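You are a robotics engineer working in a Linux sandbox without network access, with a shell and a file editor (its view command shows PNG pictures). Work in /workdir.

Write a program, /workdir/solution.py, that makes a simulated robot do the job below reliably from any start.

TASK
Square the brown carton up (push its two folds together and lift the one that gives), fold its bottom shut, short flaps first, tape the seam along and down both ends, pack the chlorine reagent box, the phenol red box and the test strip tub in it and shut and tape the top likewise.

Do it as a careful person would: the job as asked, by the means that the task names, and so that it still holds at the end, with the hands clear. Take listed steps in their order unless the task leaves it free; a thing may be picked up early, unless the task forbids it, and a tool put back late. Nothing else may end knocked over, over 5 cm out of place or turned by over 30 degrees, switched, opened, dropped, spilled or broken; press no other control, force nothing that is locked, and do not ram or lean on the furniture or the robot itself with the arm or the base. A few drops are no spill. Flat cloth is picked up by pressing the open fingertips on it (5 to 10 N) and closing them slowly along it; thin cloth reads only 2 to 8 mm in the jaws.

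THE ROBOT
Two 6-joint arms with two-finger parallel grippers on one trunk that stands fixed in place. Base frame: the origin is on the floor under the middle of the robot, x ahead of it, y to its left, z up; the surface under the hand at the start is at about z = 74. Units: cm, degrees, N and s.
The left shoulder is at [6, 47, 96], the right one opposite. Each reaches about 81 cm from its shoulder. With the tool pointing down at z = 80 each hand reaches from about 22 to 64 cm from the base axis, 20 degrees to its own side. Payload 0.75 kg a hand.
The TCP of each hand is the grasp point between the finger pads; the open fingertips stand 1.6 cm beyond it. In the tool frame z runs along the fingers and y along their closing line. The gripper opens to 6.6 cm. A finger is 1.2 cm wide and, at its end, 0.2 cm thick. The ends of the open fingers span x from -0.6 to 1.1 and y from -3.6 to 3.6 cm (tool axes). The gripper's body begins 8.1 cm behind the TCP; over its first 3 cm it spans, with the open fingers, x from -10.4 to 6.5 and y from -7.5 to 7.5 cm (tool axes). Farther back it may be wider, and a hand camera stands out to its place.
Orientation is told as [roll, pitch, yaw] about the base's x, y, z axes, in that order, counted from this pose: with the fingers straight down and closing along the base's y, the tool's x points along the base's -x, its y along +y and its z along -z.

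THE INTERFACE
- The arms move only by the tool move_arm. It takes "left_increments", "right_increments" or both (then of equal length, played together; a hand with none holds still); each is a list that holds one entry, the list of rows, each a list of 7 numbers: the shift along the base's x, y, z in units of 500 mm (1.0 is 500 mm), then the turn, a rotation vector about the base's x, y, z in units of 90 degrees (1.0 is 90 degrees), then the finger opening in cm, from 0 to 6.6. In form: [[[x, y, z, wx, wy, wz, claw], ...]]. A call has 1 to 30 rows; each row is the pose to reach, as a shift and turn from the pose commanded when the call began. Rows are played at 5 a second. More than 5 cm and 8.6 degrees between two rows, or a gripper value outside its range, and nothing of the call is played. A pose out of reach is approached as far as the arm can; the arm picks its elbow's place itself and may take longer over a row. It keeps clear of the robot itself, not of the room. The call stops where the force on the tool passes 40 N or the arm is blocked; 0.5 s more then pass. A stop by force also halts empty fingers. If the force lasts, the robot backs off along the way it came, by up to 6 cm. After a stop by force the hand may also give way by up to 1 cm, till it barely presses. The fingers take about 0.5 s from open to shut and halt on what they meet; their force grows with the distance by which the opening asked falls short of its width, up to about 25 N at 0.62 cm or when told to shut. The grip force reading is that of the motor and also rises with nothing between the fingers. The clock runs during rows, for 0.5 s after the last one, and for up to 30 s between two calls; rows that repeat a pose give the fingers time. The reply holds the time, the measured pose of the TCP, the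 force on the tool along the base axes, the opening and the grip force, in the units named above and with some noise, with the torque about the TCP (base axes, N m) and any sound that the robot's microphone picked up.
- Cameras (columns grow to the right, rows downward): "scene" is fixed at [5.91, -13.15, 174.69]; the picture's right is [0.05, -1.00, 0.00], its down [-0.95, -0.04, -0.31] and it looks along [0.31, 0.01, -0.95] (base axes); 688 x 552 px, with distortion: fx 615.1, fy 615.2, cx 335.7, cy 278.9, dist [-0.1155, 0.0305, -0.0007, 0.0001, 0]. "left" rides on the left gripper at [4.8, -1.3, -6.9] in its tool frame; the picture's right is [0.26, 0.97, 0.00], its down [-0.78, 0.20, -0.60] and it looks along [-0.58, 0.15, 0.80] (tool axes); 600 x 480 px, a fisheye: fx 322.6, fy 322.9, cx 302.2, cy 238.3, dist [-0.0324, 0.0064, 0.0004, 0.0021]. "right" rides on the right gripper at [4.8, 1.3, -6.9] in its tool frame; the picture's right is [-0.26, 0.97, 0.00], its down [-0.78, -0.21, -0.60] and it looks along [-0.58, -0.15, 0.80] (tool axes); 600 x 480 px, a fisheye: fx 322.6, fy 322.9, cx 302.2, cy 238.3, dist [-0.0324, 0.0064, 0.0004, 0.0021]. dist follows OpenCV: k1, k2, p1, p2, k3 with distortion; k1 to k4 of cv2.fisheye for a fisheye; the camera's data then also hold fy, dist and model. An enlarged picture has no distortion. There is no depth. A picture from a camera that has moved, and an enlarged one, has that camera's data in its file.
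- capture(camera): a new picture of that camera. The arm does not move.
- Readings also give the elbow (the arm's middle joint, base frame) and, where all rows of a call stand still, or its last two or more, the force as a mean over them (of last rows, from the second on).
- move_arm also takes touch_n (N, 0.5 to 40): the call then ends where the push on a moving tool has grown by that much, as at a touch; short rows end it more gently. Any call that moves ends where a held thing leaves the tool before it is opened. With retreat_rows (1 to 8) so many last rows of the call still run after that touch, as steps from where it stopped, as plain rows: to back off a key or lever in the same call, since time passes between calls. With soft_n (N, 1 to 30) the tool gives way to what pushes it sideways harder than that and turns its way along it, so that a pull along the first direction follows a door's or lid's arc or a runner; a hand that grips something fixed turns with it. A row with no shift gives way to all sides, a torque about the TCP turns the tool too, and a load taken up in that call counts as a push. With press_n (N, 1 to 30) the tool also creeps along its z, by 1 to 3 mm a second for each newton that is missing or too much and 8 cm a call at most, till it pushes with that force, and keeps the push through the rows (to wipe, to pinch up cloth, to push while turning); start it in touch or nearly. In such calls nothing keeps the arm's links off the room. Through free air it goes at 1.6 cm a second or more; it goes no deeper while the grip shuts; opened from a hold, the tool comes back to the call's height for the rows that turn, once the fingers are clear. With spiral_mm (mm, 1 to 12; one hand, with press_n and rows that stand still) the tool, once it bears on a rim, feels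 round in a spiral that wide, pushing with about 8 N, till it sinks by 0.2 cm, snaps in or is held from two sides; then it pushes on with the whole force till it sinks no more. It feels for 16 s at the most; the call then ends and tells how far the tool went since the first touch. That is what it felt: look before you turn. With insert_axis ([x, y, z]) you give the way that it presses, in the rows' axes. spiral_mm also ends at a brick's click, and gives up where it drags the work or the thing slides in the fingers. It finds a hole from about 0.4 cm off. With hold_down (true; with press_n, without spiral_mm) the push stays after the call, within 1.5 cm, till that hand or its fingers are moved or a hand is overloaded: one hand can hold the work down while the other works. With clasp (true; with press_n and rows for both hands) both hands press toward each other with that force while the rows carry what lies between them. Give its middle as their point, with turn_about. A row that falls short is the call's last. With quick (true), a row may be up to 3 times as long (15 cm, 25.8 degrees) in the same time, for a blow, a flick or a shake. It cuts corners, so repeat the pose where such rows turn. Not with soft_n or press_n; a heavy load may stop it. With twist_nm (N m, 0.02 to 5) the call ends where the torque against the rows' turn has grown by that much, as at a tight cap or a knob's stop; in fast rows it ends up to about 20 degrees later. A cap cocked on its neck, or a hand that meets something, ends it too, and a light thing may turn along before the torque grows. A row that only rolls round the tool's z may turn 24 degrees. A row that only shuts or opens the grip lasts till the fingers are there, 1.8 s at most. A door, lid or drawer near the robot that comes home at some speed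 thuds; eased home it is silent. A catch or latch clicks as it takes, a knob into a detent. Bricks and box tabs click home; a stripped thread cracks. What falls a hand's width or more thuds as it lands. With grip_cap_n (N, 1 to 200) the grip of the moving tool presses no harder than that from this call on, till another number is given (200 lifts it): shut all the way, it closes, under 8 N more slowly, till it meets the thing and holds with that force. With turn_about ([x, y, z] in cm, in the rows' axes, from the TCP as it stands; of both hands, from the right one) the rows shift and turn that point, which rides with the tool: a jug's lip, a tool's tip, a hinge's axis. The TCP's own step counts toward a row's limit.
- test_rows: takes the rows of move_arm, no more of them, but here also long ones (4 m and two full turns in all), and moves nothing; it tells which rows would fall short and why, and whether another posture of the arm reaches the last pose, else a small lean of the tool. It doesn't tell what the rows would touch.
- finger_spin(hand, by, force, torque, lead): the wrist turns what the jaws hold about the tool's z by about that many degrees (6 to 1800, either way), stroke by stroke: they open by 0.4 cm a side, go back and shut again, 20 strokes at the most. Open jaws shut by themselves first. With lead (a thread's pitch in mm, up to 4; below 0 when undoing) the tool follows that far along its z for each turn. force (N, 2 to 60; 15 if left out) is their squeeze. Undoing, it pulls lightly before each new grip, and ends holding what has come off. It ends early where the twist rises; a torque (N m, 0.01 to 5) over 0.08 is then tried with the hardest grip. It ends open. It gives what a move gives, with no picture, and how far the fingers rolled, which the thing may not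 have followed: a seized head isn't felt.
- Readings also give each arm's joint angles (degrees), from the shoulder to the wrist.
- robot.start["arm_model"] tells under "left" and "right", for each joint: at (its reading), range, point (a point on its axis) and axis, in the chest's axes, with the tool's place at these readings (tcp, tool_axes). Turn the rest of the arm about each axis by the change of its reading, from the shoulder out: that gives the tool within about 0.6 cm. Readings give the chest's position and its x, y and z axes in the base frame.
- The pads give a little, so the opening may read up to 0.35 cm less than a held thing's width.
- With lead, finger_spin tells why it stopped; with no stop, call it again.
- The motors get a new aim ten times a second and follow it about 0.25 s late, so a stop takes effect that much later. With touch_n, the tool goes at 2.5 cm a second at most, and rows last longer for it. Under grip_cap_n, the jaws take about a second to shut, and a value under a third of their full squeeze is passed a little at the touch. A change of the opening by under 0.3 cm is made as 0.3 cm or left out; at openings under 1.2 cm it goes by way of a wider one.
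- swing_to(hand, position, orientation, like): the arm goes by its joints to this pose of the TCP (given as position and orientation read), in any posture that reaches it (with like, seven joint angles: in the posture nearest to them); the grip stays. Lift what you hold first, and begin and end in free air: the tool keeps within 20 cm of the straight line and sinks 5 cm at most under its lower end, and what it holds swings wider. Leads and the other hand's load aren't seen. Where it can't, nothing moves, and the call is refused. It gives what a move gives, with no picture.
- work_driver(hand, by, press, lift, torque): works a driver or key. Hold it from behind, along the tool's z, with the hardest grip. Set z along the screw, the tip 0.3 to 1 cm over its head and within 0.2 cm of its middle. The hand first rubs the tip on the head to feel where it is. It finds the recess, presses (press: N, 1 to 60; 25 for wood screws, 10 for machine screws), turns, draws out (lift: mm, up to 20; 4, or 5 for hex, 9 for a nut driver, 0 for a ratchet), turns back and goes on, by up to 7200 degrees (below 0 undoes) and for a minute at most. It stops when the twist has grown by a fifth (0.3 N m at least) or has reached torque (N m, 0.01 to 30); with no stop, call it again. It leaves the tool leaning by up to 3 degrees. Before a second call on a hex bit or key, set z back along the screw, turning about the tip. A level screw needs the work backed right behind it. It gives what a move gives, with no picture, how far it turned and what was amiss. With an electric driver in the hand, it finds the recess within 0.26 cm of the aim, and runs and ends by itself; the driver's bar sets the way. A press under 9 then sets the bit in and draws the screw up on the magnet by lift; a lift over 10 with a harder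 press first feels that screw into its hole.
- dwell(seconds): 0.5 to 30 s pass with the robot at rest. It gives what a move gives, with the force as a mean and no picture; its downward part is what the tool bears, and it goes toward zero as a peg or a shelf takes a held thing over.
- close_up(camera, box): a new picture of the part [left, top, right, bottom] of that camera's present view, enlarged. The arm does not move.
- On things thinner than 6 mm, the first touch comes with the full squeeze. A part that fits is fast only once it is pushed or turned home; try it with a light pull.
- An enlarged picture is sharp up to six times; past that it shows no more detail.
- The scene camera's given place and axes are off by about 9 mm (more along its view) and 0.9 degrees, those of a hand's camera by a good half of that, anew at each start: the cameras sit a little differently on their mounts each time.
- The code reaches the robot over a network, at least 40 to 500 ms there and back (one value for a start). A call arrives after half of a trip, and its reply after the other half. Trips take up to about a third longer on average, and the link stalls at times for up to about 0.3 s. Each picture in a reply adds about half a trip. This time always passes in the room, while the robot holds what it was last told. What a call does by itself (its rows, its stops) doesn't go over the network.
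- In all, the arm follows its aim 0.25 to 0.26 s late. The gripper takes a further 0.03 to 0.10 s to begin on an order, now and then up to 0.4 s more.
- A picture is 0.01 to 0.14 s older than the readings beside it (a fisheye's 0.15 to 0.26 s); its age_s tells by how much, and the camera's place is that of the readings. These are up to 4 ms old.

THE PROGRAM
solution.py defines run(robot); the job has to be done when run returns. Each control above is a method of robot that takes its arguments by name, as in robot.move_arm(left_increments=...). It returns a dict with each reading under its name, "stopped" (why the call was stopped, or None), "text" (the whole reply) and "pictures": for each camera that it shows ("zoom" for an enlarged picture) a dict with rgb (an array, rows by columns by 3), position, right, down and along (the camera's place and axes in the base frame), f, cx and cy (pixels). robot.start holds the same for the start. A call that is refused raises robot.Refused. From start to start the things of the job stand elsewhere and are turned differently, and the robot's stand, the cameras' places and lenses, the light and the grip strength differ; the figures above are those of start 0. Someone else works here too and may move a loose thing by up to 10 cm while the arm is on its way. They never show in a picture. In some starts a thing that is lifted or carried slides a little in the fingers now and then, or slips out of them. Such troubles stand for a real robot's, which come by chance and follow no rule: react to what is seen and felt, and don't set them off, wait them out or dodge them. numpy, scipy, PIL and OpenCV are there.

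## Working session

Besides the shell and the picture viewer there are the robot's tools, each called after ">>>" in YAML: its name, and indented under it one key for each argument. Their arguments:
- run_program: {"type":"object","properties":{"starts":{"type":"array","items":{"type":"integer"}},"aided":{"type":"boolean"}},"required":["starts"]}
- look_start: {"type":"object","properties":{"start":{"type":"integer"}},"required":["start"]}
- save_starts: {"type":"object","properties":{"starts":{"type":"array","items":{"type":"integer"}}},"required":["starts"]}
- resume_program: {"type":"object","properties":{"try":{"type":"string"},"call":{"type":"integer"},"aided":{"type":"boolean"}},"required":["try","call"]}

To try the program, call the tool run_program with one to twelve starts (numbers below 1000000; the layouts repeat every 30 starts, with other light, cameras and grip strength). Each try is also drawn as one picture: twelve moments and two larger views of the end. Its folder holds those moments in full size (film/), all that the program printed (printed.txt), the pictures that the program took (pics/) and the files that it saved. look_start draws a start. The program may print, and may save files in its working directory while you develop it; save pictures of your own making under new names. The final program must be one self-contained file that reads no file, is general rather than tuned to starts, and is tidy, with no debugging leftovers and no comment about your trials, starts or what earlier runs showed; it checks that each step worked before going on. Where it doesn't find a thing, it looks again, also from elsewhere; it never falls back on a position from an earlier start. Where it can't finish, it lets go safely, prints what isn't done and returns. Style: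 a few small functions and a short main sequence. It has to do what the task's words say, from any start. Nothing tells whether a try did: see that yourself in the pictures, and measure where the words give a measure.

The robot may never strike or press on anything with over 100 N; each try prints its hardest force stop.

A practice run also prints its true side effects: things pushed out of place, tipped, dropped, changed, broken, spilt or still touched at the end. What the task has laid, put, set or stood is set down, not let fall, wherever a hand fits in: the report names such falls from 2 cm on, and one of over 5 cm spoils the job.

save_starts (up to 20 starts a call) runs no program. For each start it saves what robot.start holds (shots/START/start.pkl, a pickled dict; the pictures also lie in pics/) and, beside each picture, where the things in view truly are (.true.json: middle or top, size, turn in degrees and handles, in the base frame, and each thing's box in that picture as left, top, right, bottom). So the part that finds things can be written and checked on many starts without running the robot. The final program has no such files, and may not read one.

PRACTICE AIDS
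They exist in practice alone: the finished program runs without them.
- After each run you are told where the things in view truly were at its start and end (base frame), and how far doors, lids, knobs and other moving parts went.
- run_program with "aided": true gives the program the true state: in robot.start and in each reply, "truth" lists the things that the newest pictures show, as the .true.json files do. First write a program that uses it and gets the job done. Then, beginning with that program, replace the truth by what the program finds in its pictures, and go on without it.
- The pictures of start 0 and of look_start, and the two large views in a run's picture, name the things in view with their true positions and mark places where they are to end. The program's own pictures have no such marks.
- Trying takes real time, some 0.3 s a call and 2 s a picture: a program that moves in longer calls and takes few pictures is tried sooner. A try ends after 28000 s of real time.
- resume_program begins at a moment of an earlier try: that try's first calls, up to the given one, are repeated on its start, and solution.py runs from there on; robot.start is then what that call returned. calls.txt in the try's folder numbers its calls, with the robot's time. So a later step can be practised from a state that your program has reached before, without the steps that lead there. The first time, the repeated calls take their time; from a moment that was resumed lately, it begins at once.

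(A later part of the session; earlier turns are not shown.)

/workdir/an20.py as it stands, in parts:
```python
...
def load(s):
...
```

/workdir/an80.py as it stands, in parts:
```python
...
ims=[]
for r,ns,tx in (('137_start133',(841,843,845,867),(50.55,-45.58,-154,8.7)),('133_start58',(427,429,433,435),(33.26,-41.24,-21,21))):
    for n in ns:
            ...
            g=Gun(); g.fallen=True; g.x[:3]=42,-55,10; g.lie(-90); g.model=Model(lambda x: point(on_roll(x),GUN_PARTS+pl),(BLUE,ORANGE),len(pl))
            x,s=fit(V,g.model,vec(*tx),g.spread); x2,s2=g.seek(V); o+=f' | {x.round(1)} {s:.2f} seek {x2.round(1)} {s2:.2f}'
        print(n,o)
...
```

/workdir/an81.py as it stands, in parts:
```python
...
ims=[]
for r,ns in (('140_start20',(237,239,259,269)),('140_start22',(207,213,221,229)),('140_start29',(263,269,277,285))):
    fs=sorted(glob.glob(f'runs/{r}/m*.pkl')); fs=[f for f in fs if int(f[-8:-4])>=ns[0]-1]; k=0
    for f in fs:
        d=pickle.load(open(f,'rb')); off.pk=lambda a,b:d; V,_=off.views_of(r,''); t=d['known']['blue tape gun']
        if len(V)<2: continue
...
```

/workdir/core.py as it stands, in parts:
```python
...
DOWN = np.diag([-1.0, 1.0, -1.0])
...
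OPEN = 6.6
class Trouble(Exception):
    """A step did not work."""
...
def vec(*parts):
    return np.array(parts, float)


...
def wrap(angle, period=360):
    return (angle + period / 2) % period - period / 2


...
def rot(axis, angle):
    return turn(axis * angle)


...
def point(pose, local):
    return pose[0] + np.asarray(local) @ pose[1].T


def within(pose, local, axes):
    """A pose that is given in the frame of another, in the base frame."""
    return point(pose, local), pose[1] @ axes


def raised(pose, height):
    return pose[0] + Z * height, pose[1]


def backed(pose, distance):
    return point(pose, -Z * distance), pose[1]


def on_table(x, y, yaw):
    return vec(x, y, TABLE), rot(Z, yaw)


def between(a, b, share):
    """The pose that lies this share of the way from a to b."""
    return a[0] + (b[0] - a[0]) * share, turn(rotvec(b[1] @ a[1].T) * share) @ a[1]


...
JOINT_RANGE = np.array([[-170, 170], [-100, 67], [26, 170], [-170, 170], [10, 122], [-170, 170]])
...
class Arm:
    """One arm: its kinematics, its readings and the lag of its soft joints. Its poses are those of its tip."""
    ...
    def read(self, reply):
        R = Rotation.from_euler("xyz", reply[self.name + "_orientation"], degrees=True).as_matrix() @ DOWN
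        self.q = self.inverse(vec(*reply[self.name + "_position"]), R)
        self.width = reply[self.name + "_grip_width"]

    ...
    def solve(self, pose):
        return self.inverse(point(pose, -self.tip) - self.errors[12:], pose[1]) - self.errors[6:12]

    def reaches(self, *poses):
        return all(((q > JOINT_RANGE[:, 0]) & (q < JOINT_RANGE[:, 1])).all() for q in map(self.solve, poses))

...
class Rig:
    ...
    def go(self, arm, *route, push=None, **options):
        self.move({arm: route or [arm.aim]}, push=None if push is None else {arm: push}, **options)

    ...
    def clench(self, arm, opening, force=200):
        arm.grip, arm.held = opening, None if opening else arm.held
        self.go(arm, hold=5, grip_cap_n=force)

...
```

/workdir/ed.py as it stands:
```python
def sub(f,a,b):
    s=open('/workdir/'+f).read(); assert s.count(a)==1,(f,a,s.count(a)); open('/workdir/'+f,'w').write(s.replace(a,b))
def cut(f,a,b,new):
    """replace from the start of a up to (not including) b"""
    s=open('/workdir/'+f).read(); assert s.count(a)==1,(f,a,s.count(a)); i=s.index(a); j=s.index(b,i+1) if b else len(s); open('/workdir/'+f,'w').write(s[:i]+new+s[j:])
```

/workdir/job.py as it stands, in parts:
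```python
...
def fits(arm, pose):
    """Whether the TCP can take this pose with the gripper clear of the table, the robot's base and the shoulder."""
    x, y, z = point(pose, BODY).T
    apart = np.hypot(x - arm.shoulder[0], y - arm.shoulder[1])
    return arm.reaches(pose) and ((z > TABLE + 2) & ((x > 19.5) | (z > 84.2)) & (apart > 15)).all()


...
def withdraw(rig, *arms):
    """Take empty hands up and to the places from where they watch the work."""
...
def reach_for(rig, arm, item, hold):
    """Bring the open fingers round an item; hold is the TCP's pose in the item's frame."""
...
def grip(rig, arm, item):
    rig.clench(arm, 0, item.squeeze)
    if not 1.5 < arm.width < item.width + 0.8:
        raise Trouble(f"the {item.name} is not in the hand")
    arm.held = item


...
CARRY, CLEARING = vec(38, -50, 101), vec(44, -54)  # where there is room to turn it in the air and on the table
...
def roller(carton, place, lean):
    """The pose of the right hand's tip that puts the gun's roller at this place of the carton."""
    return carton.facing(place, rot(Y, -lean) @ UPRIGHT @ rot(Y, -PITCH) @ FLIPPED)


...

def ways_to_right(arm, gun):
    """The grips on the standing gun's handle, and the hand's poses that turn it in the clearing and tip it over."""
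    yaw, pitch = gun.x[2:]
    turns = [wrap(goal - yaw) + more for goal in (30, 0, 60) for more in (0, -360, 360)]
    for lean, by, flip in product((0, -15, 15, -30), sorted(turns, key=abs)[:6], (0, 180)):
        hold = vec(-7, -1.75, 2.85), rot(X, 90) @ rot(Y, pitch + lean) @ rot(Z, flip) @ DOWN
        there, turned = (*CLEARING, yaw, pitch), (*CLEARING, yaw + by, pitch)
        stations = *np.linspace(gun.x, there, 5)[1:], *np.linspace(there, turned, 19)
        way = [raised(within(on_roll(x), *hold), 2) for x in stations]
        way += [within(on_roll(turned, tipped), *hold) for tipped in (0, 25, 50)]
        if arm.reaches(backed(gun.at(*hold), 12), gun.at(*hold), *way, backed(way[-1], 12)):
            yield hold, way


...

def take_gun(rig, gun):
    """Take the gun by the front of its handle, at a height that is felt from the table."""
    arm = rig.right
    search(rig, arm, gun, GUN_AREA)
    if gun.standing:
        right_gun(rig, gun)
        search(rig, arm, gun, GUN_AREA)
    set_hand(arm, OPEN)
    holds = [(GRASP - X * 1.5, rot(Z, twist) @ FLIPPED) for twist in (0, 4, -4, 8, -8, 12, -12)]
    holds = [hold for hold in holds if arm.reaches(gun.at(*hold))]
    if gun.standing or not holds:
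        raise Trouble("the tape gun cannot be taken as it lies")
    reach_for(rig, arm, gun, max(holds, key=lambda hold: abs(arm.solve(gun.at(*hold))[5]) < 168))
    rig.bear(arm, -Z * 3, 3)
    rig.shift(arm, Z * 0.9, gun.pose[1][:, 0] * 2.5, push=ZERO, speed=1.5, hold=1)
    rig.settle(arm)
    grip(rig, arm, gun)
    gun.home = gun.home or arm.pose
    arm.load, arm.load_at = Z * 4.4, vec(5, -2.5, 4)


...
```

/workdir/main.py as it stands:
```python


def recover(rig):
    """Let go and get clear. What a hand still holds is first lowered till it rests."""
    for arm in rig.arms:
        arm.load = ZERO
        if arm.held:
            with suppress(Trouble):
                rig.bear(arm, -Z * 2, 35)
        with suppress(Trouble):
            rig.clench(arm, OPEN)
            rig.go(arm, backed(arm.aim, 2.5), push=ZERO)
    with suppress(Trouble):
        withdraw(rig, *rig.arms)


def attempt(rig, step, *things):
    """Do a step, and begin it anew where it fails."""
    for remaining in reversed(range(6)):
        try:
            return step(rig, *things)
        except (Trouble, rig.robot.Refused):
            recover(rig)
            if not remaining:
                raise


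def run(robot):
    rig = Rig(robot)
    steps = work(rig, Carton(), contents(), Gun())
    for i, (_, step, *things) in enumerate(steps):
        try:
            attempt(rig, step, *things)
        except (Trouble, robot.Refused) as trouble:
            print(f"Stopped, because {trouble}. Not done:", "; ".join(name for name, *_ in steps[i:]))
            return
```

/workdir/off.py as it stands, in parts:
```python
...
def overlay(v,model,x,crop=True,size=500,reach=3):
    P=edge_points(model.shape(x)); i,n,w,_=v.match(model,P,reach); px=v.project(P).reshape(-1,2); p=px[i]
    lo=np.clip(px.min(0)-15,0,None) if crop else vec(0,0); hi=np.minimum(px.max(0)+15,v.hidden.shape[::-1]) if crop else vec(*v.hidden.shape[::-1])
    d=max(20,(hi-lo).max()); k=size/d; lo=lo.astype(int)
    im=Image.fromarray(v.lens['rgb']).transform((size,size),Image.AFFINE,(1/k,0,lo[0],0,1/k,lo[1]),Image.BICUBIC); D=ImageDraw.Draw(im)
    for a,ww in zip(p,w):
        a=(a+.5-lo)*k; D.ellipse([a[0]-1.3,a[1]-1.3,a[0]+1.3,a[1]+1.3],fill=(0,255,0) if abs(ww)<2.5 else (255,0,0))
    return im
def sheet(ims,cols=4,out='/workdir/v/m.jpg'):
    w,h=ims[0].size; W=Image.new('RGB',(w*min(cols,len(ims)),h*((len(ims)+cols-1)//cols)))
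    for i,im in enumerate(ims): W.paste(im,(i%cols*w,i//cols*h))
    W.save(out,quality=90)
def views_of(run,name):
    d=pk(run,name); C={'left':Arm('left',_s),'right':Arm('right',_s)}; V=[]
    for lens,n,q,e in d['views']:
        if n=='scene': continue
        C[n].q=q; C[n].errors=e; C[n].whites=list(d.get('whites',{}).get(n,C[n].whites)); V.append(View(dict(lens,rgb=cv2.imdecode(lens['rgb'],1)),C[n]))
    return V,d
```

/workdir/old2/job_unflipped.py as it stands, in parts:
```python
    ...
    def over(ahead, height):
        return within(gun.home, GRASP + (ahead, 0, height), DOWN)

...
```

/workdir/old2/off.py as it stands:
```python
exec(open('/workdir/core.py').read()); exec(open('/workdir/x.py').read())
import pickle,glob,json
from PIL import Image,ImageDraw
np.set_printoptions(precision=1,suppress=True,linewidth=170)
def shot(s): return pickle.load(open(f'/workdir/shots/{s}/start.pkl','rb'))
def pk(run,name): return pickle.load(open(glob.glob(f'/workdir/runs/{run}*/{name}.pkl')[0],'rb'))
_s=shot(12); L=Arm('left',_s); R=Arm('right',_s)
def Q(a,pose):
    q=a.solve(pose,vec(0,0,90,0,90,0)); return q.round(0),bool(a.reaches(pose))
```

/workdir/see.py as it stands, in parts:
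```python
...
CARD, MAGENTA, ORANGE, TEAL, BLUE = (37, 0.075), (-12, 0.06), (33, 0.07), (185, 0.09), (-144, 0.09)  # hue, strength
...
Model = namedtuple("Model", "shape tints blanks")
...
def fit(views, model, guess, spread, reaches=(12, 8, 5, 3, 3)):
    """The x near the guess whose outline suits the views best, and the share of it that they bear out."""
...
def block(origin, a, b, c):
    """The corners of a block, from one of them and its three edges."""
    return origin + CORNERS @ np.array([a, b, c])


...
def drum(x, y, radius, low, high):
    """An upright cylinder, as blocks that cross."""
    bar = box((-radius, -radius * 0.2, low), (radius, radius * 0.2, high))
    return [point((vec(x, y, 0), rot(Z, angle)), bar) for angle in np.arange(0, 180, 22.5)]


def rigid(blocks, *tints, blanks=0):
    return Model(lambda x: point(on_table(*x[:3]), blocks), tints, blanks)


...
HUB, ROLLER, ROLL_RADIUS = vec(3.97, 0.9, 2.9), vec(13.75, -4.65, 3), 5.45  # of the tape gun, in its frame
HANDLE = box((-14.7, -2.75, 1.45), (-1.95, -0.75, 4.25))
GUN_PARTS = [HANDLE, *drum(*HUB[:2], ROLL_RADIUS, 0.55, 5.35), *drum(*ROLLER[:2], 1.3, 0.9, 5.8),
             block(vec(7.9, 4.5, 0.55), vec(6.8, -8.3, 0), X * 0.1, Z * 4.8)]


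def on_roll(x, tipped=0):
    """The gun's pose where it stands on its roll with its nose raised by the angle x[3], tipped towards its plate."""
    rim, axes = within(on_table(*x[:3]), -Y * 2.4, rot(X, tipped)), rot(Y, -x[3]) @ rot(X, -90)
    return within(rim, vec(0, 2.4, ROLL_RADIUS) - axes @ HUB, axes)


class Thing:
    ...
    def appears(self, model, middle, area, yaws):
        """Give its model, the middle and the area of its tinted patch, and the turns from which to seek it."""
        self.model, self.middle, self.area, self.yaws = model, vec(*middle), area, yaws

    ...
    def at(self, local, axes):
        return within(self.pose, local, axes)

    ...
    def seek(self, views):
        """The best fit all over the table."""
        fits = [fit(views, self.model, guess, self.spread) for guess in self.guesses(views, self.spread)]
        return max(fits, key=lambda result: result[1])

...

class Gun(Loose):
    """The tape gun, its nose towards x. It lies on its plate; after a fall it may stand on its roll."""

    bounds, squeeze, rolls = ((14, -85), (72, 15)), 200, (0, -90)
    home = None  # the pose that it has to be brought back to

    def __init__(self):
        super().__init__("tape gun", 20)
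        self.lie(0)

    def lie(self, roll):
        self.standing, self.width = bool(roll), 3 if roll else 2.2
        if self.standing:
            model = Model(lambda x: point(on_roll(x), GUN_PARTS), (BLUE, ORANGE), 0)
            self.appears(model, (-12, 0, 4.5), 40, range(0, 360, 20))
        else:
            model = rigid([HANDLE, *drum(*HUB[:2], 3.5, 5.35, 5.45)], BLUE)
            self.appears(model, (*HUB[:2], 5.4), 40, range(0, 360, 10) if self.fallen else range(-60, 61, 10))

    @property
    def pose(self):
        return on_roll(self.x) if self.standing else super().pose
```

View /workdir/v/m.jpg

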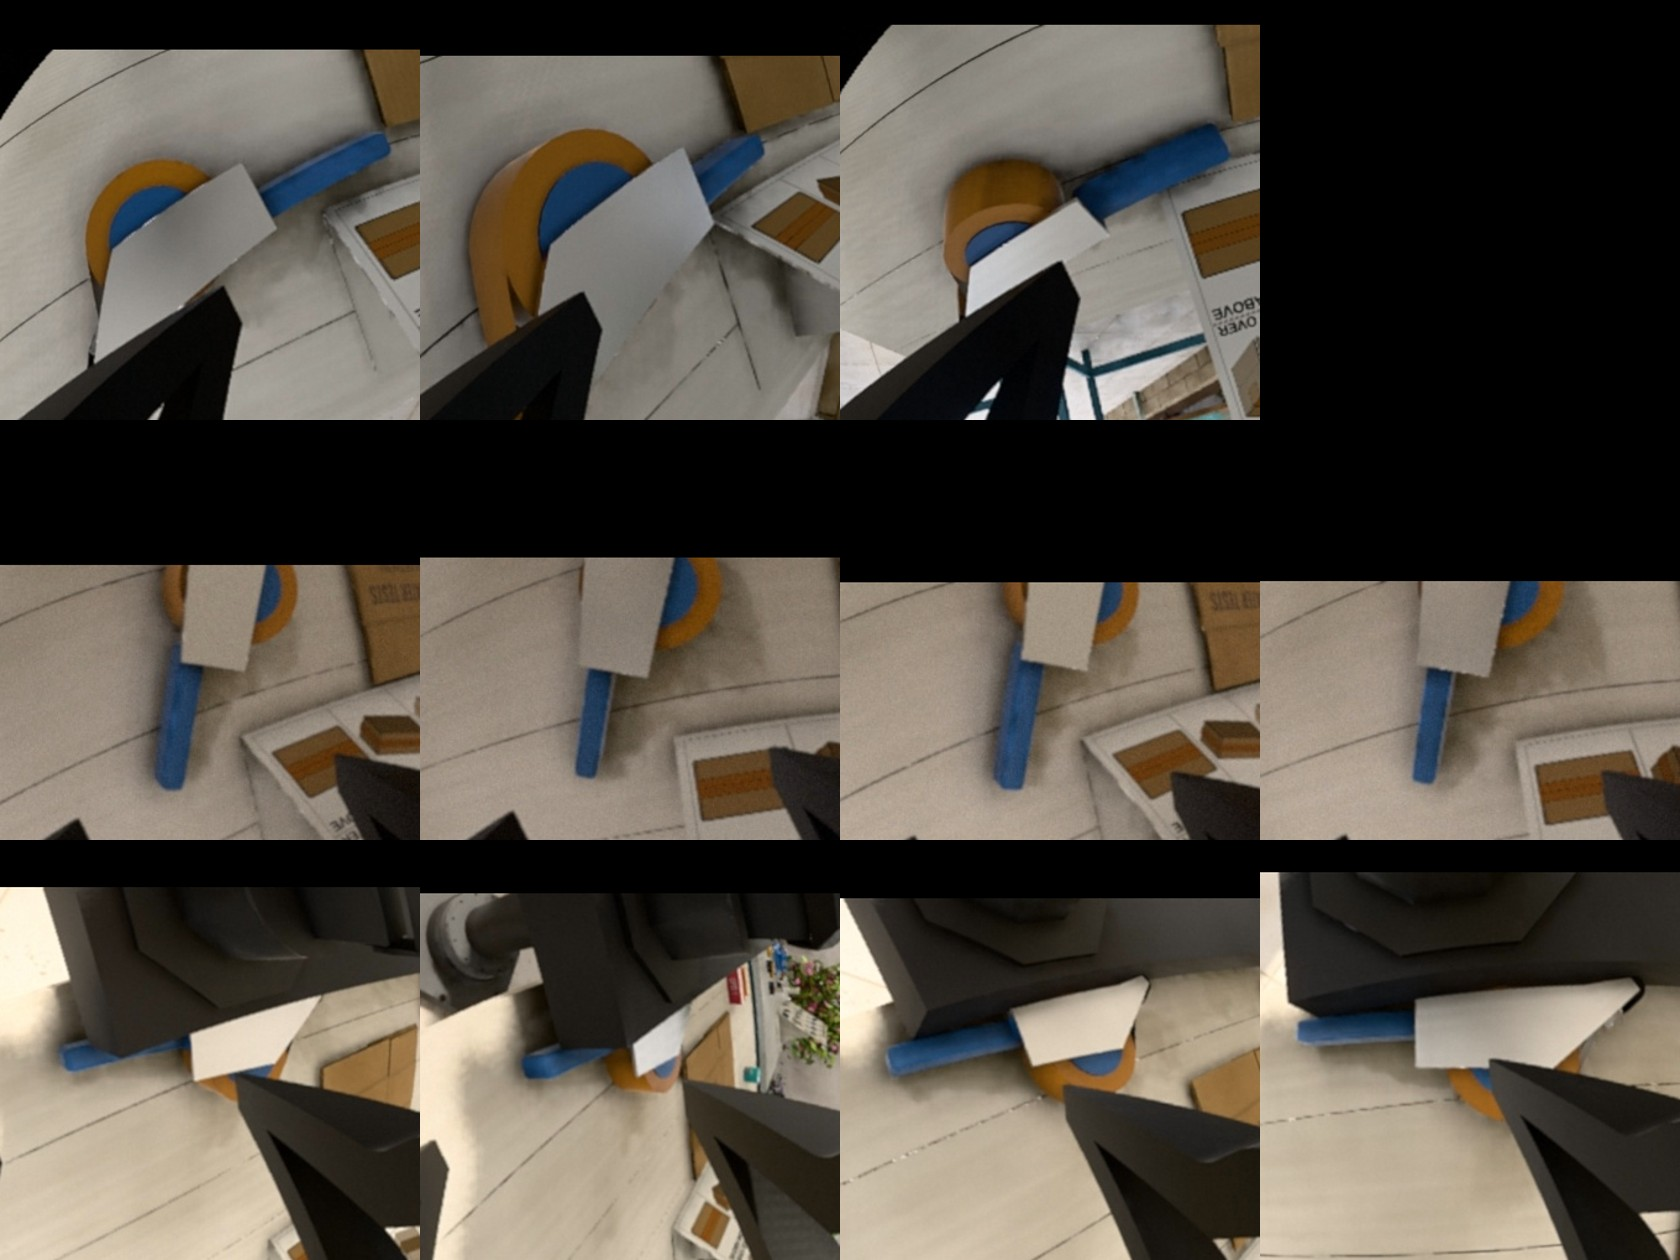

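```bash
cd /workdir && mkdir -p old4 && cp core.py see.py job.py main.py old4/ && python3 - <<'E'
from ed import *
sub('see.py','''             block(vec(7.9, 4.5, 0.55), vec(6.8, -8.3, 0), X * 0.1, Z * 4.8)]
''','''             block(vec(7.9, 4.5, 0.55), vec(6.8, -8.3, 0), X * 0.1, Z * 4.8)]
PLATE = np.repeat(vec((-4, 2.4, 0), (-4, -3.4, 0), (6.5, 2.4, 0), (15.3, -5.2, 0)), 2, axis=0)


def on_back(x):
    """The gun's pose where it lies with its plate on top."""
    return within(on_table(*x[:3]), Z * 5.6, rot(Y, -3.5) @ rot(X, 180))
''')
cut('see.py','class Gun(Loose):',None,'''class Gun(Loose):
    """The tape gun, its nose towards x. It lies on its plate; after a fall it may be on its roll or on its back."""

    bounds, squeeze, rolls = ((14, -85), (72, 15)), 200, (0, -90, 180)
    home = None  # the pose that it has to be brought back to

    def __init__(self):
        super().__init__("tape gun", 20)
        self.lie(0)

    def lie(self, roll):
        self.roll, self.width, self.x[3] = roll, 3 if roll % 180 else 2.2, 20
        if roll == 180:
            model = Model(lambda x: point(on_back(x), [*GUN_PARTS, PLATE]), (BLUE, ORANGE), 1)
            self.appears(model, (-9.5, 1.75, 3), 30, range(0, 360, 20))
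        elif roll:
            model = Model(lambda x: point(on_roll(x), GUN_PARTS), (BLUE, ORANGE), 0)
            self.appears(model, (-12, 0, 4.5), 40, range(0, 360, 20))
        else:
            model = rigid([HANDLE, *drum(*HUB[:2], 3.5, 5.35, 5.45)], BLUE)
            self.appears(model, (*HUB[:2], 5.4), 40, range(0, 360, 10) if self.fallen else range(-60, 61, 10))

    @property
    def pose(self):
        return {-90: on_roll(self.x), 180: on_back(self.x)}.get(self.roll, super().pose)
''')
E
cat > an82.py <<'E'
from off import *
import off
ims=[]
for r,n0 in (('140_start20',236),('140_start22',206),('140_start29',262),('140_start1',347)):
    fs=sorted(glob.glob(f'runs/{r}/m*.pkl')); fs=[f for f in fs if int(f[-8:-4])>=n0]; k=0
    for f in fs[:16]:
        d=pickle.load(open(f,'rb')); off.pk=lambda a,b:d; V,_=off.views_of(r,''); t=d['known']['blue tape gun']
        if not V or (len(V)<2 and fs.index(f)>3): continue
        o=''; 
        for roll in (0,-90,180):
            g=Gun(); g.fallen=True; g.x[:3]=42,-55,10; g.lie(roll); x,s=g.seek(V); x[2]=wrap(x[2]); o+=f' | {x.round(1)} {s:.2f}'
        tx=vec(*t['centre'][:2],t['yaw'],20); x2,s2=fit(V,g.model,tx,g.spread)
        print(f[5:],len(V),o,'T',tx[:3],(x2-tx).round(1)[:3],round(s2,2))
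        if len(V)>1 and k<3:
            for v in V[:3-k]: ims.append(overlay(v,g.model,x2,size=400)); k+=1
sheet(ims[:12],4)
E
time python3 an82.py
```

```text
140_start20/m0237.pkl 1  | [  58.4  -31.6 -118.9   20. ] 0.30 | [ 49.2 -23.5 112.7  -0.1] 0.35 | [ 58.4 -42.9 -82.8  20. ] 0.68 T [ 58.4 -42.6 -83. ] [ 0.  -0.3  0.2] 0.68
140_start20/m0239.pkl 1  | [  57.7  -32.5 -141.3   20. ] 0.45 | [ 45.4 -24.3 122.6   1.6] 0.26 | [ 58.5 -42.9 -82.8  20. ] 0.71 T [ 58.4 -42.6 -83. ] [ 0.  -0.3  0.2] 0.69
140_start20/m0241.pkl 1  | [ 28.5 -43.   34.   20. ] 0.00 | [ 42.6 -56.7   5.7  28.6] 0.14 | [ 58.8 -42.9 -85.8  20. ] 0.65 T [ 58.4 -42.6 -83. ] [ 0.3 -0.3 -2.5] 0.57
140_start20/m0243.pkl 1  | [  56.9  -32.3 -134.2   20. ] 0.31 | [ 36.5 -23.5 179.   28.2] 0.41 | [ 58.3 -42.8 -83.1  20. ] 0.68 T [ 58.4 -42.6 -83. ] [-0.1 -0.2 -0. ] 0.67
140_start20/m0259.pkl 3  | [ 57.8 -42.6 -99.8  20. ] 0.33 | [ 48.2 -22.2 139.   24.6] 0.15 | [ 58.5 -42.6 -82.7  20. ] 0.67 T [ 58.4 -42.6 -83. ] [ 0.1 -0.   0.5] 0.68
140_start20/m0269.pkl 3  | [ 57.8 -42.5 -99.4  20. ] 0.33 | [ 50.8 -22.  129.4  28.7] 0.18 | [ 58.5 -42.5 -81.9  20. ] 0.73 T [ 58.4 -42.6 -83. ] [0.1 0.1 1. ] 0.72
140_start20/m0285.pkl 4  | [ 58.  -42.5 -99.7  20. ] 0.29 | [ 42.6 -21.5 154.8  19.1] 0.12 | [ 58.5 -42.6 -82.4  20. ] 0.74 T [ 58.4 -42.6 -83. ] [0.1 0.  0.6] 0.74
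140_start22/m0207.pkl 1  | [  54.2  -48.4 -131.1   20. ] 0.33 | [  51.6  -47.4 -118.3   -1.7] 0.62 | [ 46.9 -46.  154.5  20. ] 0.52 T [ 47.1 -46.4 155. ] [-0.2  0.4 -0.6] 0.53
140_start22/m0211.pkl 2  | [ 57.4 -57.6 115.1  20. ] 0.12 | [ 64.  -37.8  28.  101.2] 0.24 | [ 46.9 -46.3 154.9  20. ] 0.93 T [ 47.1 -46.4 155. ] [-0.2  0.1 -0.1] 0.94
140_start22/m0213.pkl 1  | [  53.4  -47.3 -114.9   20. ] 0.20 | [ 50.9 -75.2 148.   53. ] 0.00 | [ 46.6 -45.9 154.8  20. ] 0.57 T [ 47.1 -46.4 155. ] [-0.4  0.4 -0.4] 0.58
140_start22/m0215.pkl 1  | [  57.1  -50.1 -133.9   20. ] 0.43 | [  57.3  -50.5 -116.1   72.6] 0.59 | [ 47.  -46.1 155.   20. ] 0.70 T [ 47.1 -46.4 155. ] [-0.1  0.3 -0. ] 0.69
140_start22/m0219.pkl 2  | [ 50.3 -47.1 -60.2  20. ] 0.16 | [ 65.3 -29.8 109.8  86. ] 0.33 | [ 46.8 -46.2 154.5  20. ] 0.91 T [ 47.1 -46.4 155. ] [-0.3  0.2 -0.5] 0.91
140_start22/m0239.pkl 3  | [ 49.2 -55.8  38.7  20. ] 0.13 | [ 50.7 -21.8 137.9  89.7] 0.13 | [ 46.5 -46.3 155.8  20. ] 0.73 T [ 47.1 -46.4 155. ] [-0.6  0.1  0.9] 0.7
140_start29/m0263.pkl 1  | [ 13.4 -56.4  21.3  20. ] 0.40 | [ 16.8 -57.6 -98.8  55.7] 0.59 | [ 21.4 -48.1  82.1  20. ] 0.60 T [ 22.  -47.7  83. ] [-0.6 -0.4 -0.9] 0.64
140_start29/m0271.pkl 4  | [ 16.2 -47.8  88.7  20. ] 0.35 | [ 12.7 -44.8 108.   22.6] 0.45 | [ 21.3 -48.1  82.1  20. ] 0.61 T [ 22.  -47.7  83. ] [-0.7 -0.4 -1. ] 0.61
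140_start29/m0273.pkl 1  | [ 45.  -56.5  26.   20. ] 0.00 | [ 35.6 -59.1  42.   86. ] 0.00 | [ 50.6 -76.7 -50.   20. ] 0.00 T [ 22.  -47.7  83. ] [-0.4 -0.5 -0.8] 0.26
140_start29/m0275.pkl 1  | [ 27. -40.  26.  20.] 0.00 | [ 30.  -51.2 -90.   23. ] 0.00 | [ 24.7 -62.5 -72.   20. ] 0.00 T [ 22.  -47.7  83. ] [0. 0. 0.] 0.0
140_start29/m0287.pkl 4  | [ 16.8 -47.7  86.2  20. ] 0.25 | [ 12.1 -45.1 109.   20.9] 0.47 | [ 21.3 -48.1  82.   20. ] 0.60 T [ 22.  -47.7  83. ] [-0.7 -0.4 -1. ] 0.61
140_start1/m0348.pkl 1  | [ 54.9 -76.   45.9  20. ] 0.15 | [ 48.3 -81.  154.   23. ] 0.00 | [ 52.2 -65.4 160.   20. ] 0.53 T [ 52.2 -65.  161. ] [ 0.  -0.4 -1. ] 0.53
140_start1/m0350.pkl 1  | [ 50.8 -72.1 175.6  20. ] 0.25 | [ 49.8 -70.1 173.1  24.7] 0.24 | [ 52. -66. 160.  20.] 0.58 T [ 52.1 -65.6 161. ] [-0.1 -0.4 -1. ] 0.59
140_start1/m0352.pkl 1  | [ 56.9 -77.3  75.8  20. ] 0.17 | [ 56.3 -86.1 179.3  65.6] 0.26 | [ 52.2 -66.1 159.2  20. ] 0.60 T [ 52.2 -65.8 160. ] [-0.  -0.3 -0.8] 0.59
real	5m53.407s
user	5m53.227s
sys	0m0.299s
```

View /workdir/v/m.jpg

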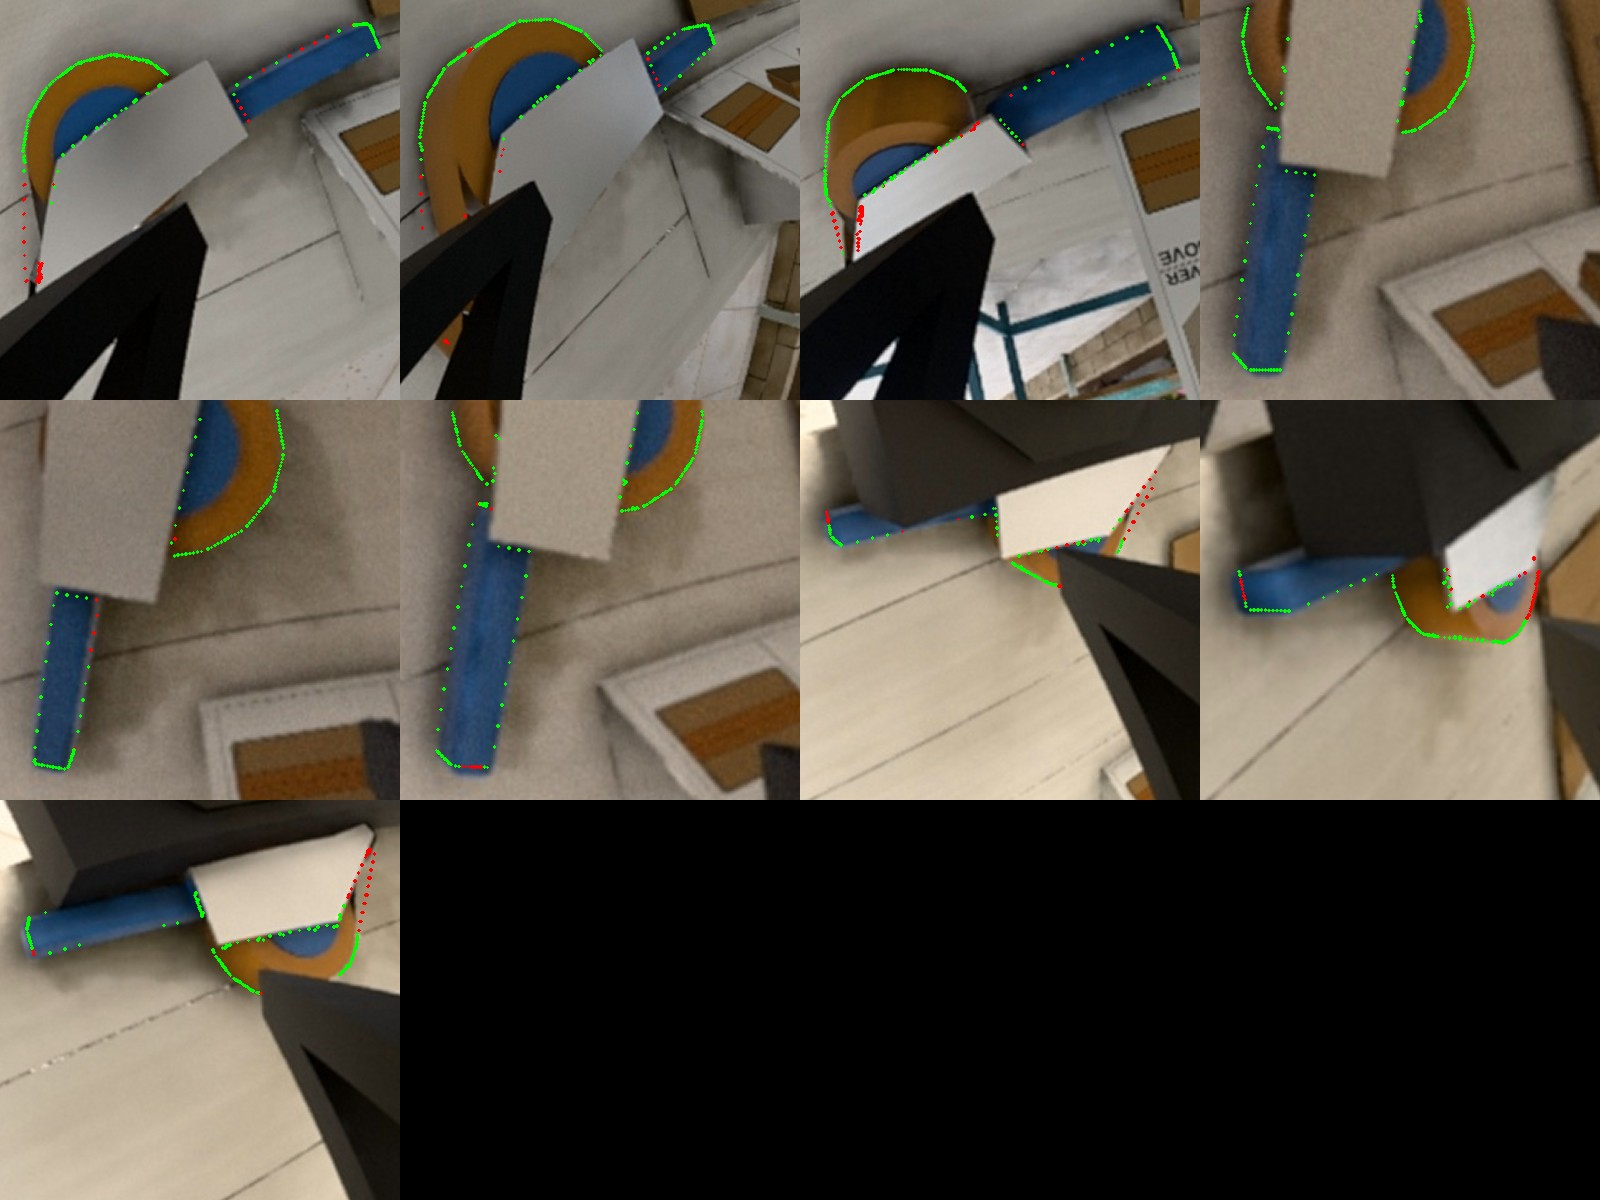

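```bash
cd /workdir && cat > an83.py <<'E'
from off import *
import off
S=[]
for f,roll in (('140_start20/m0259',180),('140_start20/m0285',180),('140_start29/m0271',180),('140_start22/m0239',180),('140_start5/m0309',-90),('137_start133/f0843',-90),('133_start58/f0429',-90),('133_start58/f0435',-90)):
    d=pickle.load(open(f'runs/{f}.pkl','rb')); off.pk=lambda a,b:d; V,_=off.views_of('',''); t=d['known']['blue tape gun']
    x={'140_start5':(31.6,-45.8,40,21),'137_start133':(50.55,-45.58,-154,8.7),'133_start58':(33.26,-41.24,-21,21)}.get(f.split('/')[0],(*t['centre'][:2],t['yaw'],20))
    S.append((f,V,roll,vec(*x)))
def mk(roll,end,roller,tip,plate,start=(7.9,4.5)):
    parts=[HANDLE,*drum(*HUB[:2],ROLL_RADIUS,0.55,5.35)]+(drum(*ROLLER[:2],1.3,0.9,5.8) if roller else [])+([block(vec(*start,0.55),vec(*end,0)-vec(*start,0),X*0.1,Z*4.8)] if end else [])
    P=np.repeat(vec((-4,2.4,0),(-4,-3.4,0),(6.5,2.4,0),(*tip,0)),2,axis=0); pl=roll==180 or plate
    return Model(lambda x: point((on_back if roll==180 else on_roll)(x),parts+[P]*pl),(BLUE,ORANGE),int(pl))
ims=[]
for k in (dict(),dict(roller=0),dict(end=None,roller=0),dict(end=(13.5,-4),roller=0),dict(end=(12.5,-3.5),roller=0),dict(end=(13.5,-4),roller=0,plate=1),dict(end=(13.5,-4),roller=0,tip=(14.3,-5.5))):
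    a=dict(end=(14.7,-3.8),roller=1,tip=(15.3,-5.2),plate=0); a.update(k); o=''
    for f,V,roll,x in S:
        m=mk(roll,**a); x2,s=fit(V,m,x,vec(1.5,1.5,8,12),(8,5,3)); o+=f' {s:.2f}'
        if not k and roll==-90 and len(V)>1: ims+=[overlay(v,m,x2,size=400) for v in V[:4]]
    print(k,o,flush=True)
sheet(ims[:12],4)
E
time python3 an83.py
```

```text
{}  0.68 0.74 0.62 0.70 0.52 0.66 0.54 0.51
{'roller': 0}  0.71 0.85 0.65 0.70 0.55 0.65 0.59 0.50
{'end': None, 'roller': 0}  0.79 0.84 0.83 0.69 0.53 0.61 0.64 0.65
{'end': (13.5, -4), 'roller': 0}  0.75 0.81 0.73 0.70 0.57 0.60 0.75 0.62
{'end': (12.5, -3.5), 'roller': 0}  0.77 0.83 0.75 0.71 0.60 0.60 0.68 0.56
{'end': (13.5, -4), 'roller': 0, 'plate': 1}  0.75 0.81 0.73 0.70 0.68 0.60 0.76 0.60
{'end': (13.5, -4), 'roller': 0, 'tip': (14.3, -5.5)}  0.72 0.81 0.66 0.68 0.57 0.60 0.75 0.62
real	0m3.428s
user	0m3.375s
sys	0m0.233s
```

View /workdir/v/m.jpg

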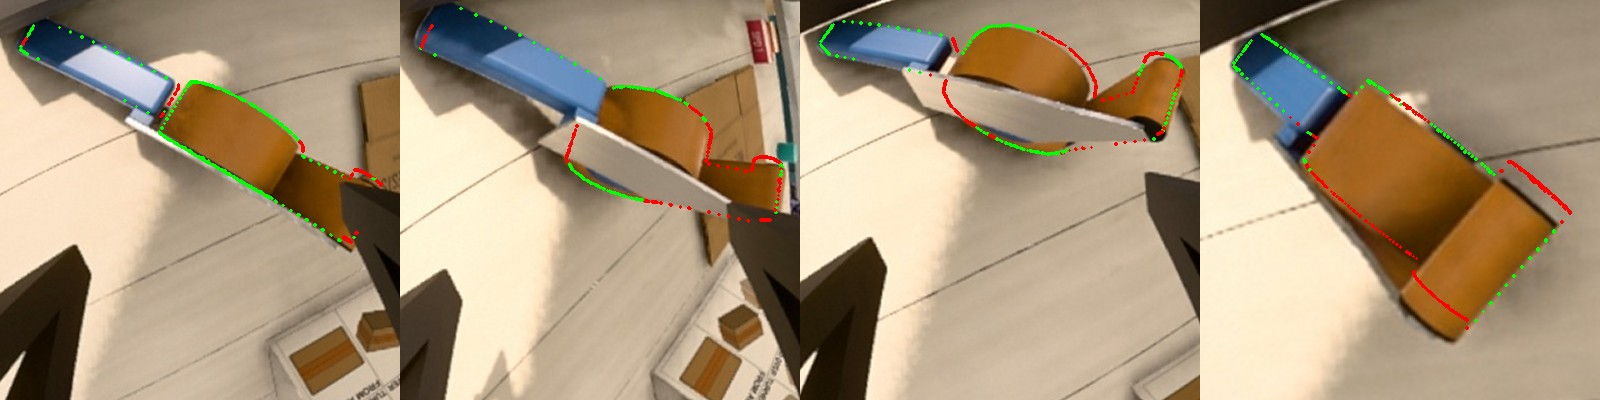

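```bash
cd /workdir && python3 - <<'E'
s=open('an83.py').read()
s=s.replace("drum(*ROLLER[:2],1.3,0.9,5.8)","drum(*roller[:3],0.55,5.35)")
a=s.index("for k in ("); b=s.index("    a=dict")
s=s[:a]+"for k in (dict(),dict(end=(14,-3.8)),dict(roller=(13.5,-4.65,1.3)),dict(roller=(13.75,-4.65,1.0)),dict(start=(7.5,4.2)),dict(roller=0),dict(tip=(15.6,-5)),dict(end=(12.5,-3.5)),):\n"+s[b:]
s=s.replace("a=dict(end=(14.7,-3.8),roller=1,tip=(15.3,-5.2),plate=0)","a=dict(end=(13.5,-4),roller=(13.75,-4.65,1.3),tip=(15.3,-5.2),plate=1)")
open('an83.py','w').write(s)
E
python3 an83.py
```

```text
{}  0.69 0.72 0.69 0.70 0.62 0.64 0.55 0.39
{'end': (14, -3.8)}  0.69 0.77 0.66 0.70 0.60 0.63 0.58 0.41
{'roller': (13.5, -4.65, 1.3)}  0.72 0.70 0.69 0.70 0.61 0.67 0.53 0.34
{'roller': (13.75, -4.65, 1.0)}  0.72 0.74 0.71 0.70 0.64 0.53 0.62 0.46
{'start': (7.5, 4.2)}  0.72 0.75 0.71 0.70 0.62 0.64 0.59 0.39
{'roller': 0}  0.75 0.81 0.73 0.70 0.68 0.60 0.76 0.60
{'tip': (15.6, -5)}  0.73 0.81 0.72 0.69 0.62 0.65 0.51 0.44
{'end': (12.5, -3.5)}  0.73 0.72 0.74 0.71 0.65 0.62 0.57 0.42
```

```bash
cd /workdir && grep -n "GUN_PARTS\|PLATE\|on_back\|\.standing\|\.roll\b" see.py job.py main.py dbg.py x20.py; cat dry.py | head -80
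```

```text
see.py:244:GUN_PARTS = [HANDLE, *drum(*HUB[:2], ROLL_RADIUS, 0.55, 5.35), *drum(*ROLLER[:2], 1.3, 0.9, 5.8),
see.py:246:PLATE = np.repeat(vec((-4, 2.4, 0), (-4, -3.4, 0), (6.5, 2.4, 0), (15.3, -5.2, 0)), 2, axis=0)
see.py:249:def on_back(x):
see.py:396:        self.roll, self.width, self.x[3] = roll, 3 if roll % 180 else 2.2, 20
see.py:398:            model = Model(lambda x: point(on_back(x), [*GUN_PARTS, PLATE]), (BLUE, ORANGE), 1)
see.py:401:            model = Model(lambda x: point(on_roll(x), GUN_PARTS), (BLUE, ORANGE), 0)
see.py:409:        return {-90: on_roll(self.x), 180: on_back(self.x)}.get(self.roll, super().pose)
job.py:578:    if gun.standing:
job.py:584:    if gun.standing or not holds:
"""Runs solution.py against a mock that only follows the commands."""
import sys,pickle,glob,os,io,json,contextlib,numpy as np,runpy
os.makedirs('/tmp/dry',exist_ok=True); os.chdir('/tmp/dry')
for s in (sys.argv[1:] or ['12']):
    g=runpy.run_path('/workdir/solution.py'); g=g['run'].__globals__; vec=g['vec']
    st=pickle.load(open(f'/workdir/shots/{int(s)%30}/start.pkl','rb')); known=json.load(open('/workdir/v/layouts.json'))[str(int(s)%30)]
    class Mock:
        Refused=ZeroDivisionError
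        def __init__(s): s.start=dict(st,truth=[])
        def __getattr__(s,n):
            def f(**k):
                for v in (k.get('left_increments'),k.get('right_increments')):
                    if v:
                        a=np.vstack([np.zeros(7),v[0]]); r=g['Rotation'].from_rotvec(a[:,3:6]*90,degrees=True)
                        assert np.linalg.norm(np.diff(a[:,:3],axis=0),axis=1).max()*50<5 and np.degrees((r[1:]*r[:-1].inv()).magnitude()).max()<8.6,'row too long'
                return dict(s.start,stopped=None,text='',pictures=dict(st['pictures'],zoom=st['pictures']['scene']))
            return f
    rd=g['Arm'].read
    def read(s,r):
        if not hasattr(s,'joints'): return rd(s,r)
        s.q=s.joints; s.width=s.grip or getattr(g['D'],'width',0)
    g['Arm'].read=read
    def find(th,views,*a,**k):
        if not th.x[:2].any(): th.x[:3]=known[th.name]
        if hasattr(th,'width'): g['D'].width=th.width
        if th.name=='carton' and len(th.x)==4 and g['D'].calls>getattr(g['D'],'bore',1e9): th.x[:3]=44.2,-1,-2
        import traceback
        if th.name=='carton' and len(th.x)==4 and th.x[3]<6 and 'square' in [f.name for f in traceback.extract_stack()]:
            g['D'].sq=getattr(g['D'],'sq',0)+1
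            if g['D'].sq>3: th.x[3]=10
        return 0
    g['Thing'].find=find
    g['Thing'].stayed=lambda *a:True
    def guesses(th,views,*a): find(th,views); return [th.x]
    g['Thing'].guesses=guesses; g['climb']=lambda v,m,x,s:(2000,x)
    def bear(rig,arm,force,most,**k): rig.go(arm,push=force); g['D'].bore=g['D'].calls
    g['Rig'].bear=bear
    g['Rig'].look=lambda s,*c:[]
    g['fit']=lambda v,m,x,*a,**k:(np.array(x,float),1)
    g['keep']=lambda *a,**k:0; g['snap']=g['scene']=g['gtrue']=lambda *a,**k:0; g['STRICT']=1
    if os.path.exists('/workdir/dry_extra.py'): exec(open('/workdir/dry_extra.py').read())
    o=io.StringIO()
    g['LOG']=o
    try:
        with contextlib.redirect_stdout(o): g['run'](Mock())
    finally:
        L=o.getvalue().split('\n'); bad=[l for l in L if any(w in l for w in ('CRASH','RANGE','TROUBLE','GAVE','CLEAR'))]
        if os.environ.get('VERBOSE'): print(o.getvalue())
        print(s,'dry',[l for l in L if '==' in l][-1:],*bad[:5],sep='\n ' if bad else ' ')
```

```bash
cd /workdir && python3 - <<'E'
from ed import *
cut('see.py','GUN_PARTS = [','def on_back','''TAPE_RUN = block(vec(7.9, 4.5, 0.55), vec(5.6, -8.5, 0), X * 0.1, Z * 4.8)
PLATE = np.repeat(vec((-4, 2.4, 0), (-4, -3.4, 0), (6.5, 2.4, 0), (15.3, -5.2, 0)), 2, axis=0)
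GUN_PARTS = [HANDLE, *drum(*HUB[:2], ROLL_RADIUS, 0.55, 5.35), TAPE_RUN, PLATE]


''')
cut('see.py','''    def lie(self, roll):
        self.roll, self.width''',None,'''    def lie(self, roll):
        self.roll, self.width, self.x[3] = roll, 3 if roll % 180 else 2.2, 20
        if roll:
            model = Model(lambda x: point(self.pose_at(x), GUN_PARTS), (BLUE, ORANGE), 1)
            self.appears(model, (-9.5, 1.75, 3) if roll == 180 else (-12, 0, 4.5), 35, range(0, 360, 20))
        else:
            model = rigid([HANDLE, *drum(*HUB[:2], 3.5, 5.35, 5.45)], BLUE)
            self.appears(model, (*HUB[:2], 5.4), 40, range(0, 360, 10) if self.fallen else range(-60, 61, 10))

    def pose_at(self, x):
        return on_back(x) if self.roll == 180 else on_roll(x) if self.roll else on_table(*x[:3])

    @property
    def pose(self):
        return self.pose_at(self.x)
''')
cut('job.py','def ways_to_right','def take_gun','''def tipping(gun, lean, flip, by):
    """The grip for the gun on its roll, and the hand's way: into the clearing, round by an angle, and over."""
    yaw, pitch = gun.x[2:]
    hold = vec(-7, -1.75, 2.85), rot(X, 90) @ rot(Y, pitch + lean) @ rot(Z, flip) @ DOWN
    there, turned = (*CLEARING, yaw, pitch), (*CLEARING, yaw + by, pitch)
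    stations = *np.linspace(gun.x, there, 5)[1:], *np.linspace(there, turned, 19)
    way = [raised(within(on_roll(x), *hold), 2) for x in stations]
    return hold, way + [within(on_roll(turned, tipped), *hold) for tipped in (0, 25, 50)]


def hanging(gun, lean, flip, by):
    """The same for the gun on its back: up by the handle's end till it hangs, round, and down with its nose trailing."""
    def hand(ahead, height, tilt, turned=by):
        return within(on_table(*CLEARING, gun.x[2] + turned), (ahead, 0, height), rot(Y, tilt) @ rot(Z, flip) @ DOWN)

    hold = vec(-12, -1.75, 2.3), rot(X, 180) @ rot(Y, lean) @ rot(Z, flip) @ DOWN
    aloft = [hand(0, 31, 0, turned) for turned in np.linspace(0, by, 19)]
    down = [hand(*station) for station in ((-14, 31, -10), (-12, 30, 20), (0, 25, 20), (9, 16, 10), (15, 2.8, 0))]
    return hold, [raised(between(gun.at(*hold), aloft[0], 0.3), 15), *aloft, *down]


def right_gun(rig, gun):
    """Lay the fallen gun on its plate, in the clearing."""
    arm, plan = rig.right, hanging if gun.roll == 180 else tipping
    turns = sorted((wrap(goal - gun.x[2]) + more for goal in (30, 0, 60) for more in (0, -360, 360)), key=abs)
    ways = [plan(gun, lean, flip, by) for lean, by, flip in product((0, -15, 15, -30, 30), turns[:6], (0, 180))]
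    ways = [(hold, way) for hold, way in ways
            if arm.reaches(backed(gun.at(*hold), 12), gun.at(*hold), *way, backed(way[-1], 12))]
    if not ways:
        raise Trouble("the fallen tape gun is out of reach")
    hold, way = max(ways, key=lambda choice: fits(arm, gun.at(*choice[0])))
    reach_for(rig, arm, gun, hold)
    grip(rig, arm, gun)
    rig.go(arm, *way, speed=1, hold=1)
    rig.clench(arm, OPEN)
    rig.go(arm, backed(arm.aim, 12), speed=1)
    gun.x[:2] = CLEARING - (0, 4)
    withdraw(rig, arm)


''')
sub('job.py','    if gun.standing:\n','    if gun.roll:\n')
sub('job.py','if gun.standing or not holds','if gun.roll or not holds')
E
cat > an84.py <<'E'
exec(open('core.py').read()); exec(open('see.py').read()); exec(open('job.py').read())
import pickle,time
np.set_printoptions(precision=1,suppress=True,linewidth=170)
s=pickle.load(open('shots/12/start.pkl','rb')); arm=Arm('right',s); rng=np.random.default_rng(0)
def plans(g):
    plan=hanging if g.roll==180 else tipping
    turns = sorted((wrap(goal - g.x[2]) + more for goal in (30, 0, 60) for more in (0, -360, 360)), key=abs)
    o=[]
    for lean, by, flip in product((0, -15, 15, -30, 30), turns[:6], (0, 180)):
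        hold,way=plan(g,lean,flip,by)
        if arm.reaches(backed(g.at(*hold), 12), g.at(*hold), *way, backed(way[-1], 12)):
            P=[g.at(*hold),*way]; Qs=np.array([arm.solve(between(a,b,k/6)) for a,b in zip(P,P[1:]) for k in range(6)])
            o.append((lean,round(by),flip,bool(fits(arm,g.at(*hold))),bool((np.abs(np.diff(Qs,axis=0)).max()<60) and (Qs>JOINT_RANGE[:,0]-2).all() and (Qs<JOINT_RANGE[:,1]+2).all())))
            if o[-1][3]: break
    return max(o,key=lambda c:c[3]) if o else None
for x in [(52.2,-64.6,162),(58.4,-42.6,-83),(47.1,-46.4,155),(22,-47.7,83)]+[(rng.uniform(26,56),rng.uniform(-66,-36),rng.uniform(-180,180)) for _ in range(26)]:
    g=Gun(); g.x[:3]=x; g.lie(180); print(vec(*x),plans(g))
E
time python3 an84.py
```

```text
[ 52.2 -64.6 162. ] (15, -102, 180, True, True)
[ 58.4 -42.6 -83. ] (0, 83, 0, True, True)
[ 47.1 -46.4 155. ] (0, -95, 0, True, True)
[ 22.  -47.7  83. ] (0, -23, 0, False, True)
[  45.1  -57.9 -165.2] (0, -135, 180, True, True)
[ 26.5 -41.6 148.6] (0, -89, 0, True, True)
[ 44.2 -44.1  15.7] (0, 14, 0, True, True)
[  54.1  -41.5 -179. ] (15, -121, 180, True, True)
[ 51.7 -65.   82.7] (0, -23, 0, True, True)
[ 31.3 -40.1  14.9] (15, -15, 0, False, True)
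[  35.   -53.3 -169.8] (0, -130, 180, True, True)
[ 29.7 -45.9  53. ] (0, 7, 0, False, True)
[ 44.5 -54.5 179. ] (0, -119, 180, True, True)
[ 55.4 -45.4  54.2] (0, 6, 0, True, True)
[  46.7  -54.3 -131.4] (0, 131, 0, True, True)
[ 47.6 -50.2 -68.3] (0, 68, 0, True, True)
[ 40.6 -39.3 156.3] (0, -96, 0, True, True)
[ 36.7 -48.9 -64.1] (0, 64, 0, True, True)
[ 43.8 -55.9 -39. ] (0, 39, 0, True, True)
[ 52.7 -59.2  44.3] (0, -14, 0, True, True)
[ 28.5 -41.  103.4] (-15, -43, 180, True, True)
[  33.2  -39.7 -158.9] (0, -141, 180, True, True)
[ 36.1 -61.5 -17.9] (15, 18, 0, True, True)
[  49.9  -59.1 -161.3] (0, -139, 180, True, True)
[  38.1  -60.  -147.3] (0, 147, 0, True, True)
[ 43.4 -57.   61.9] (0, -2, 0, True, True)
[ 32.  -37.7 -48.6] (0, 49, 0, True, True)
[ 29.2 -47.1 153.8] (0, -94, 0, True, True)
[ 39.2 -37.4  -0. ] (15, 0, 0, True, True)
[ 38.8 -47.4 178.2] (0, -118, 180, True, True)
real	0m3.740s
user	0m3.787s
sys	0m0.052s
```

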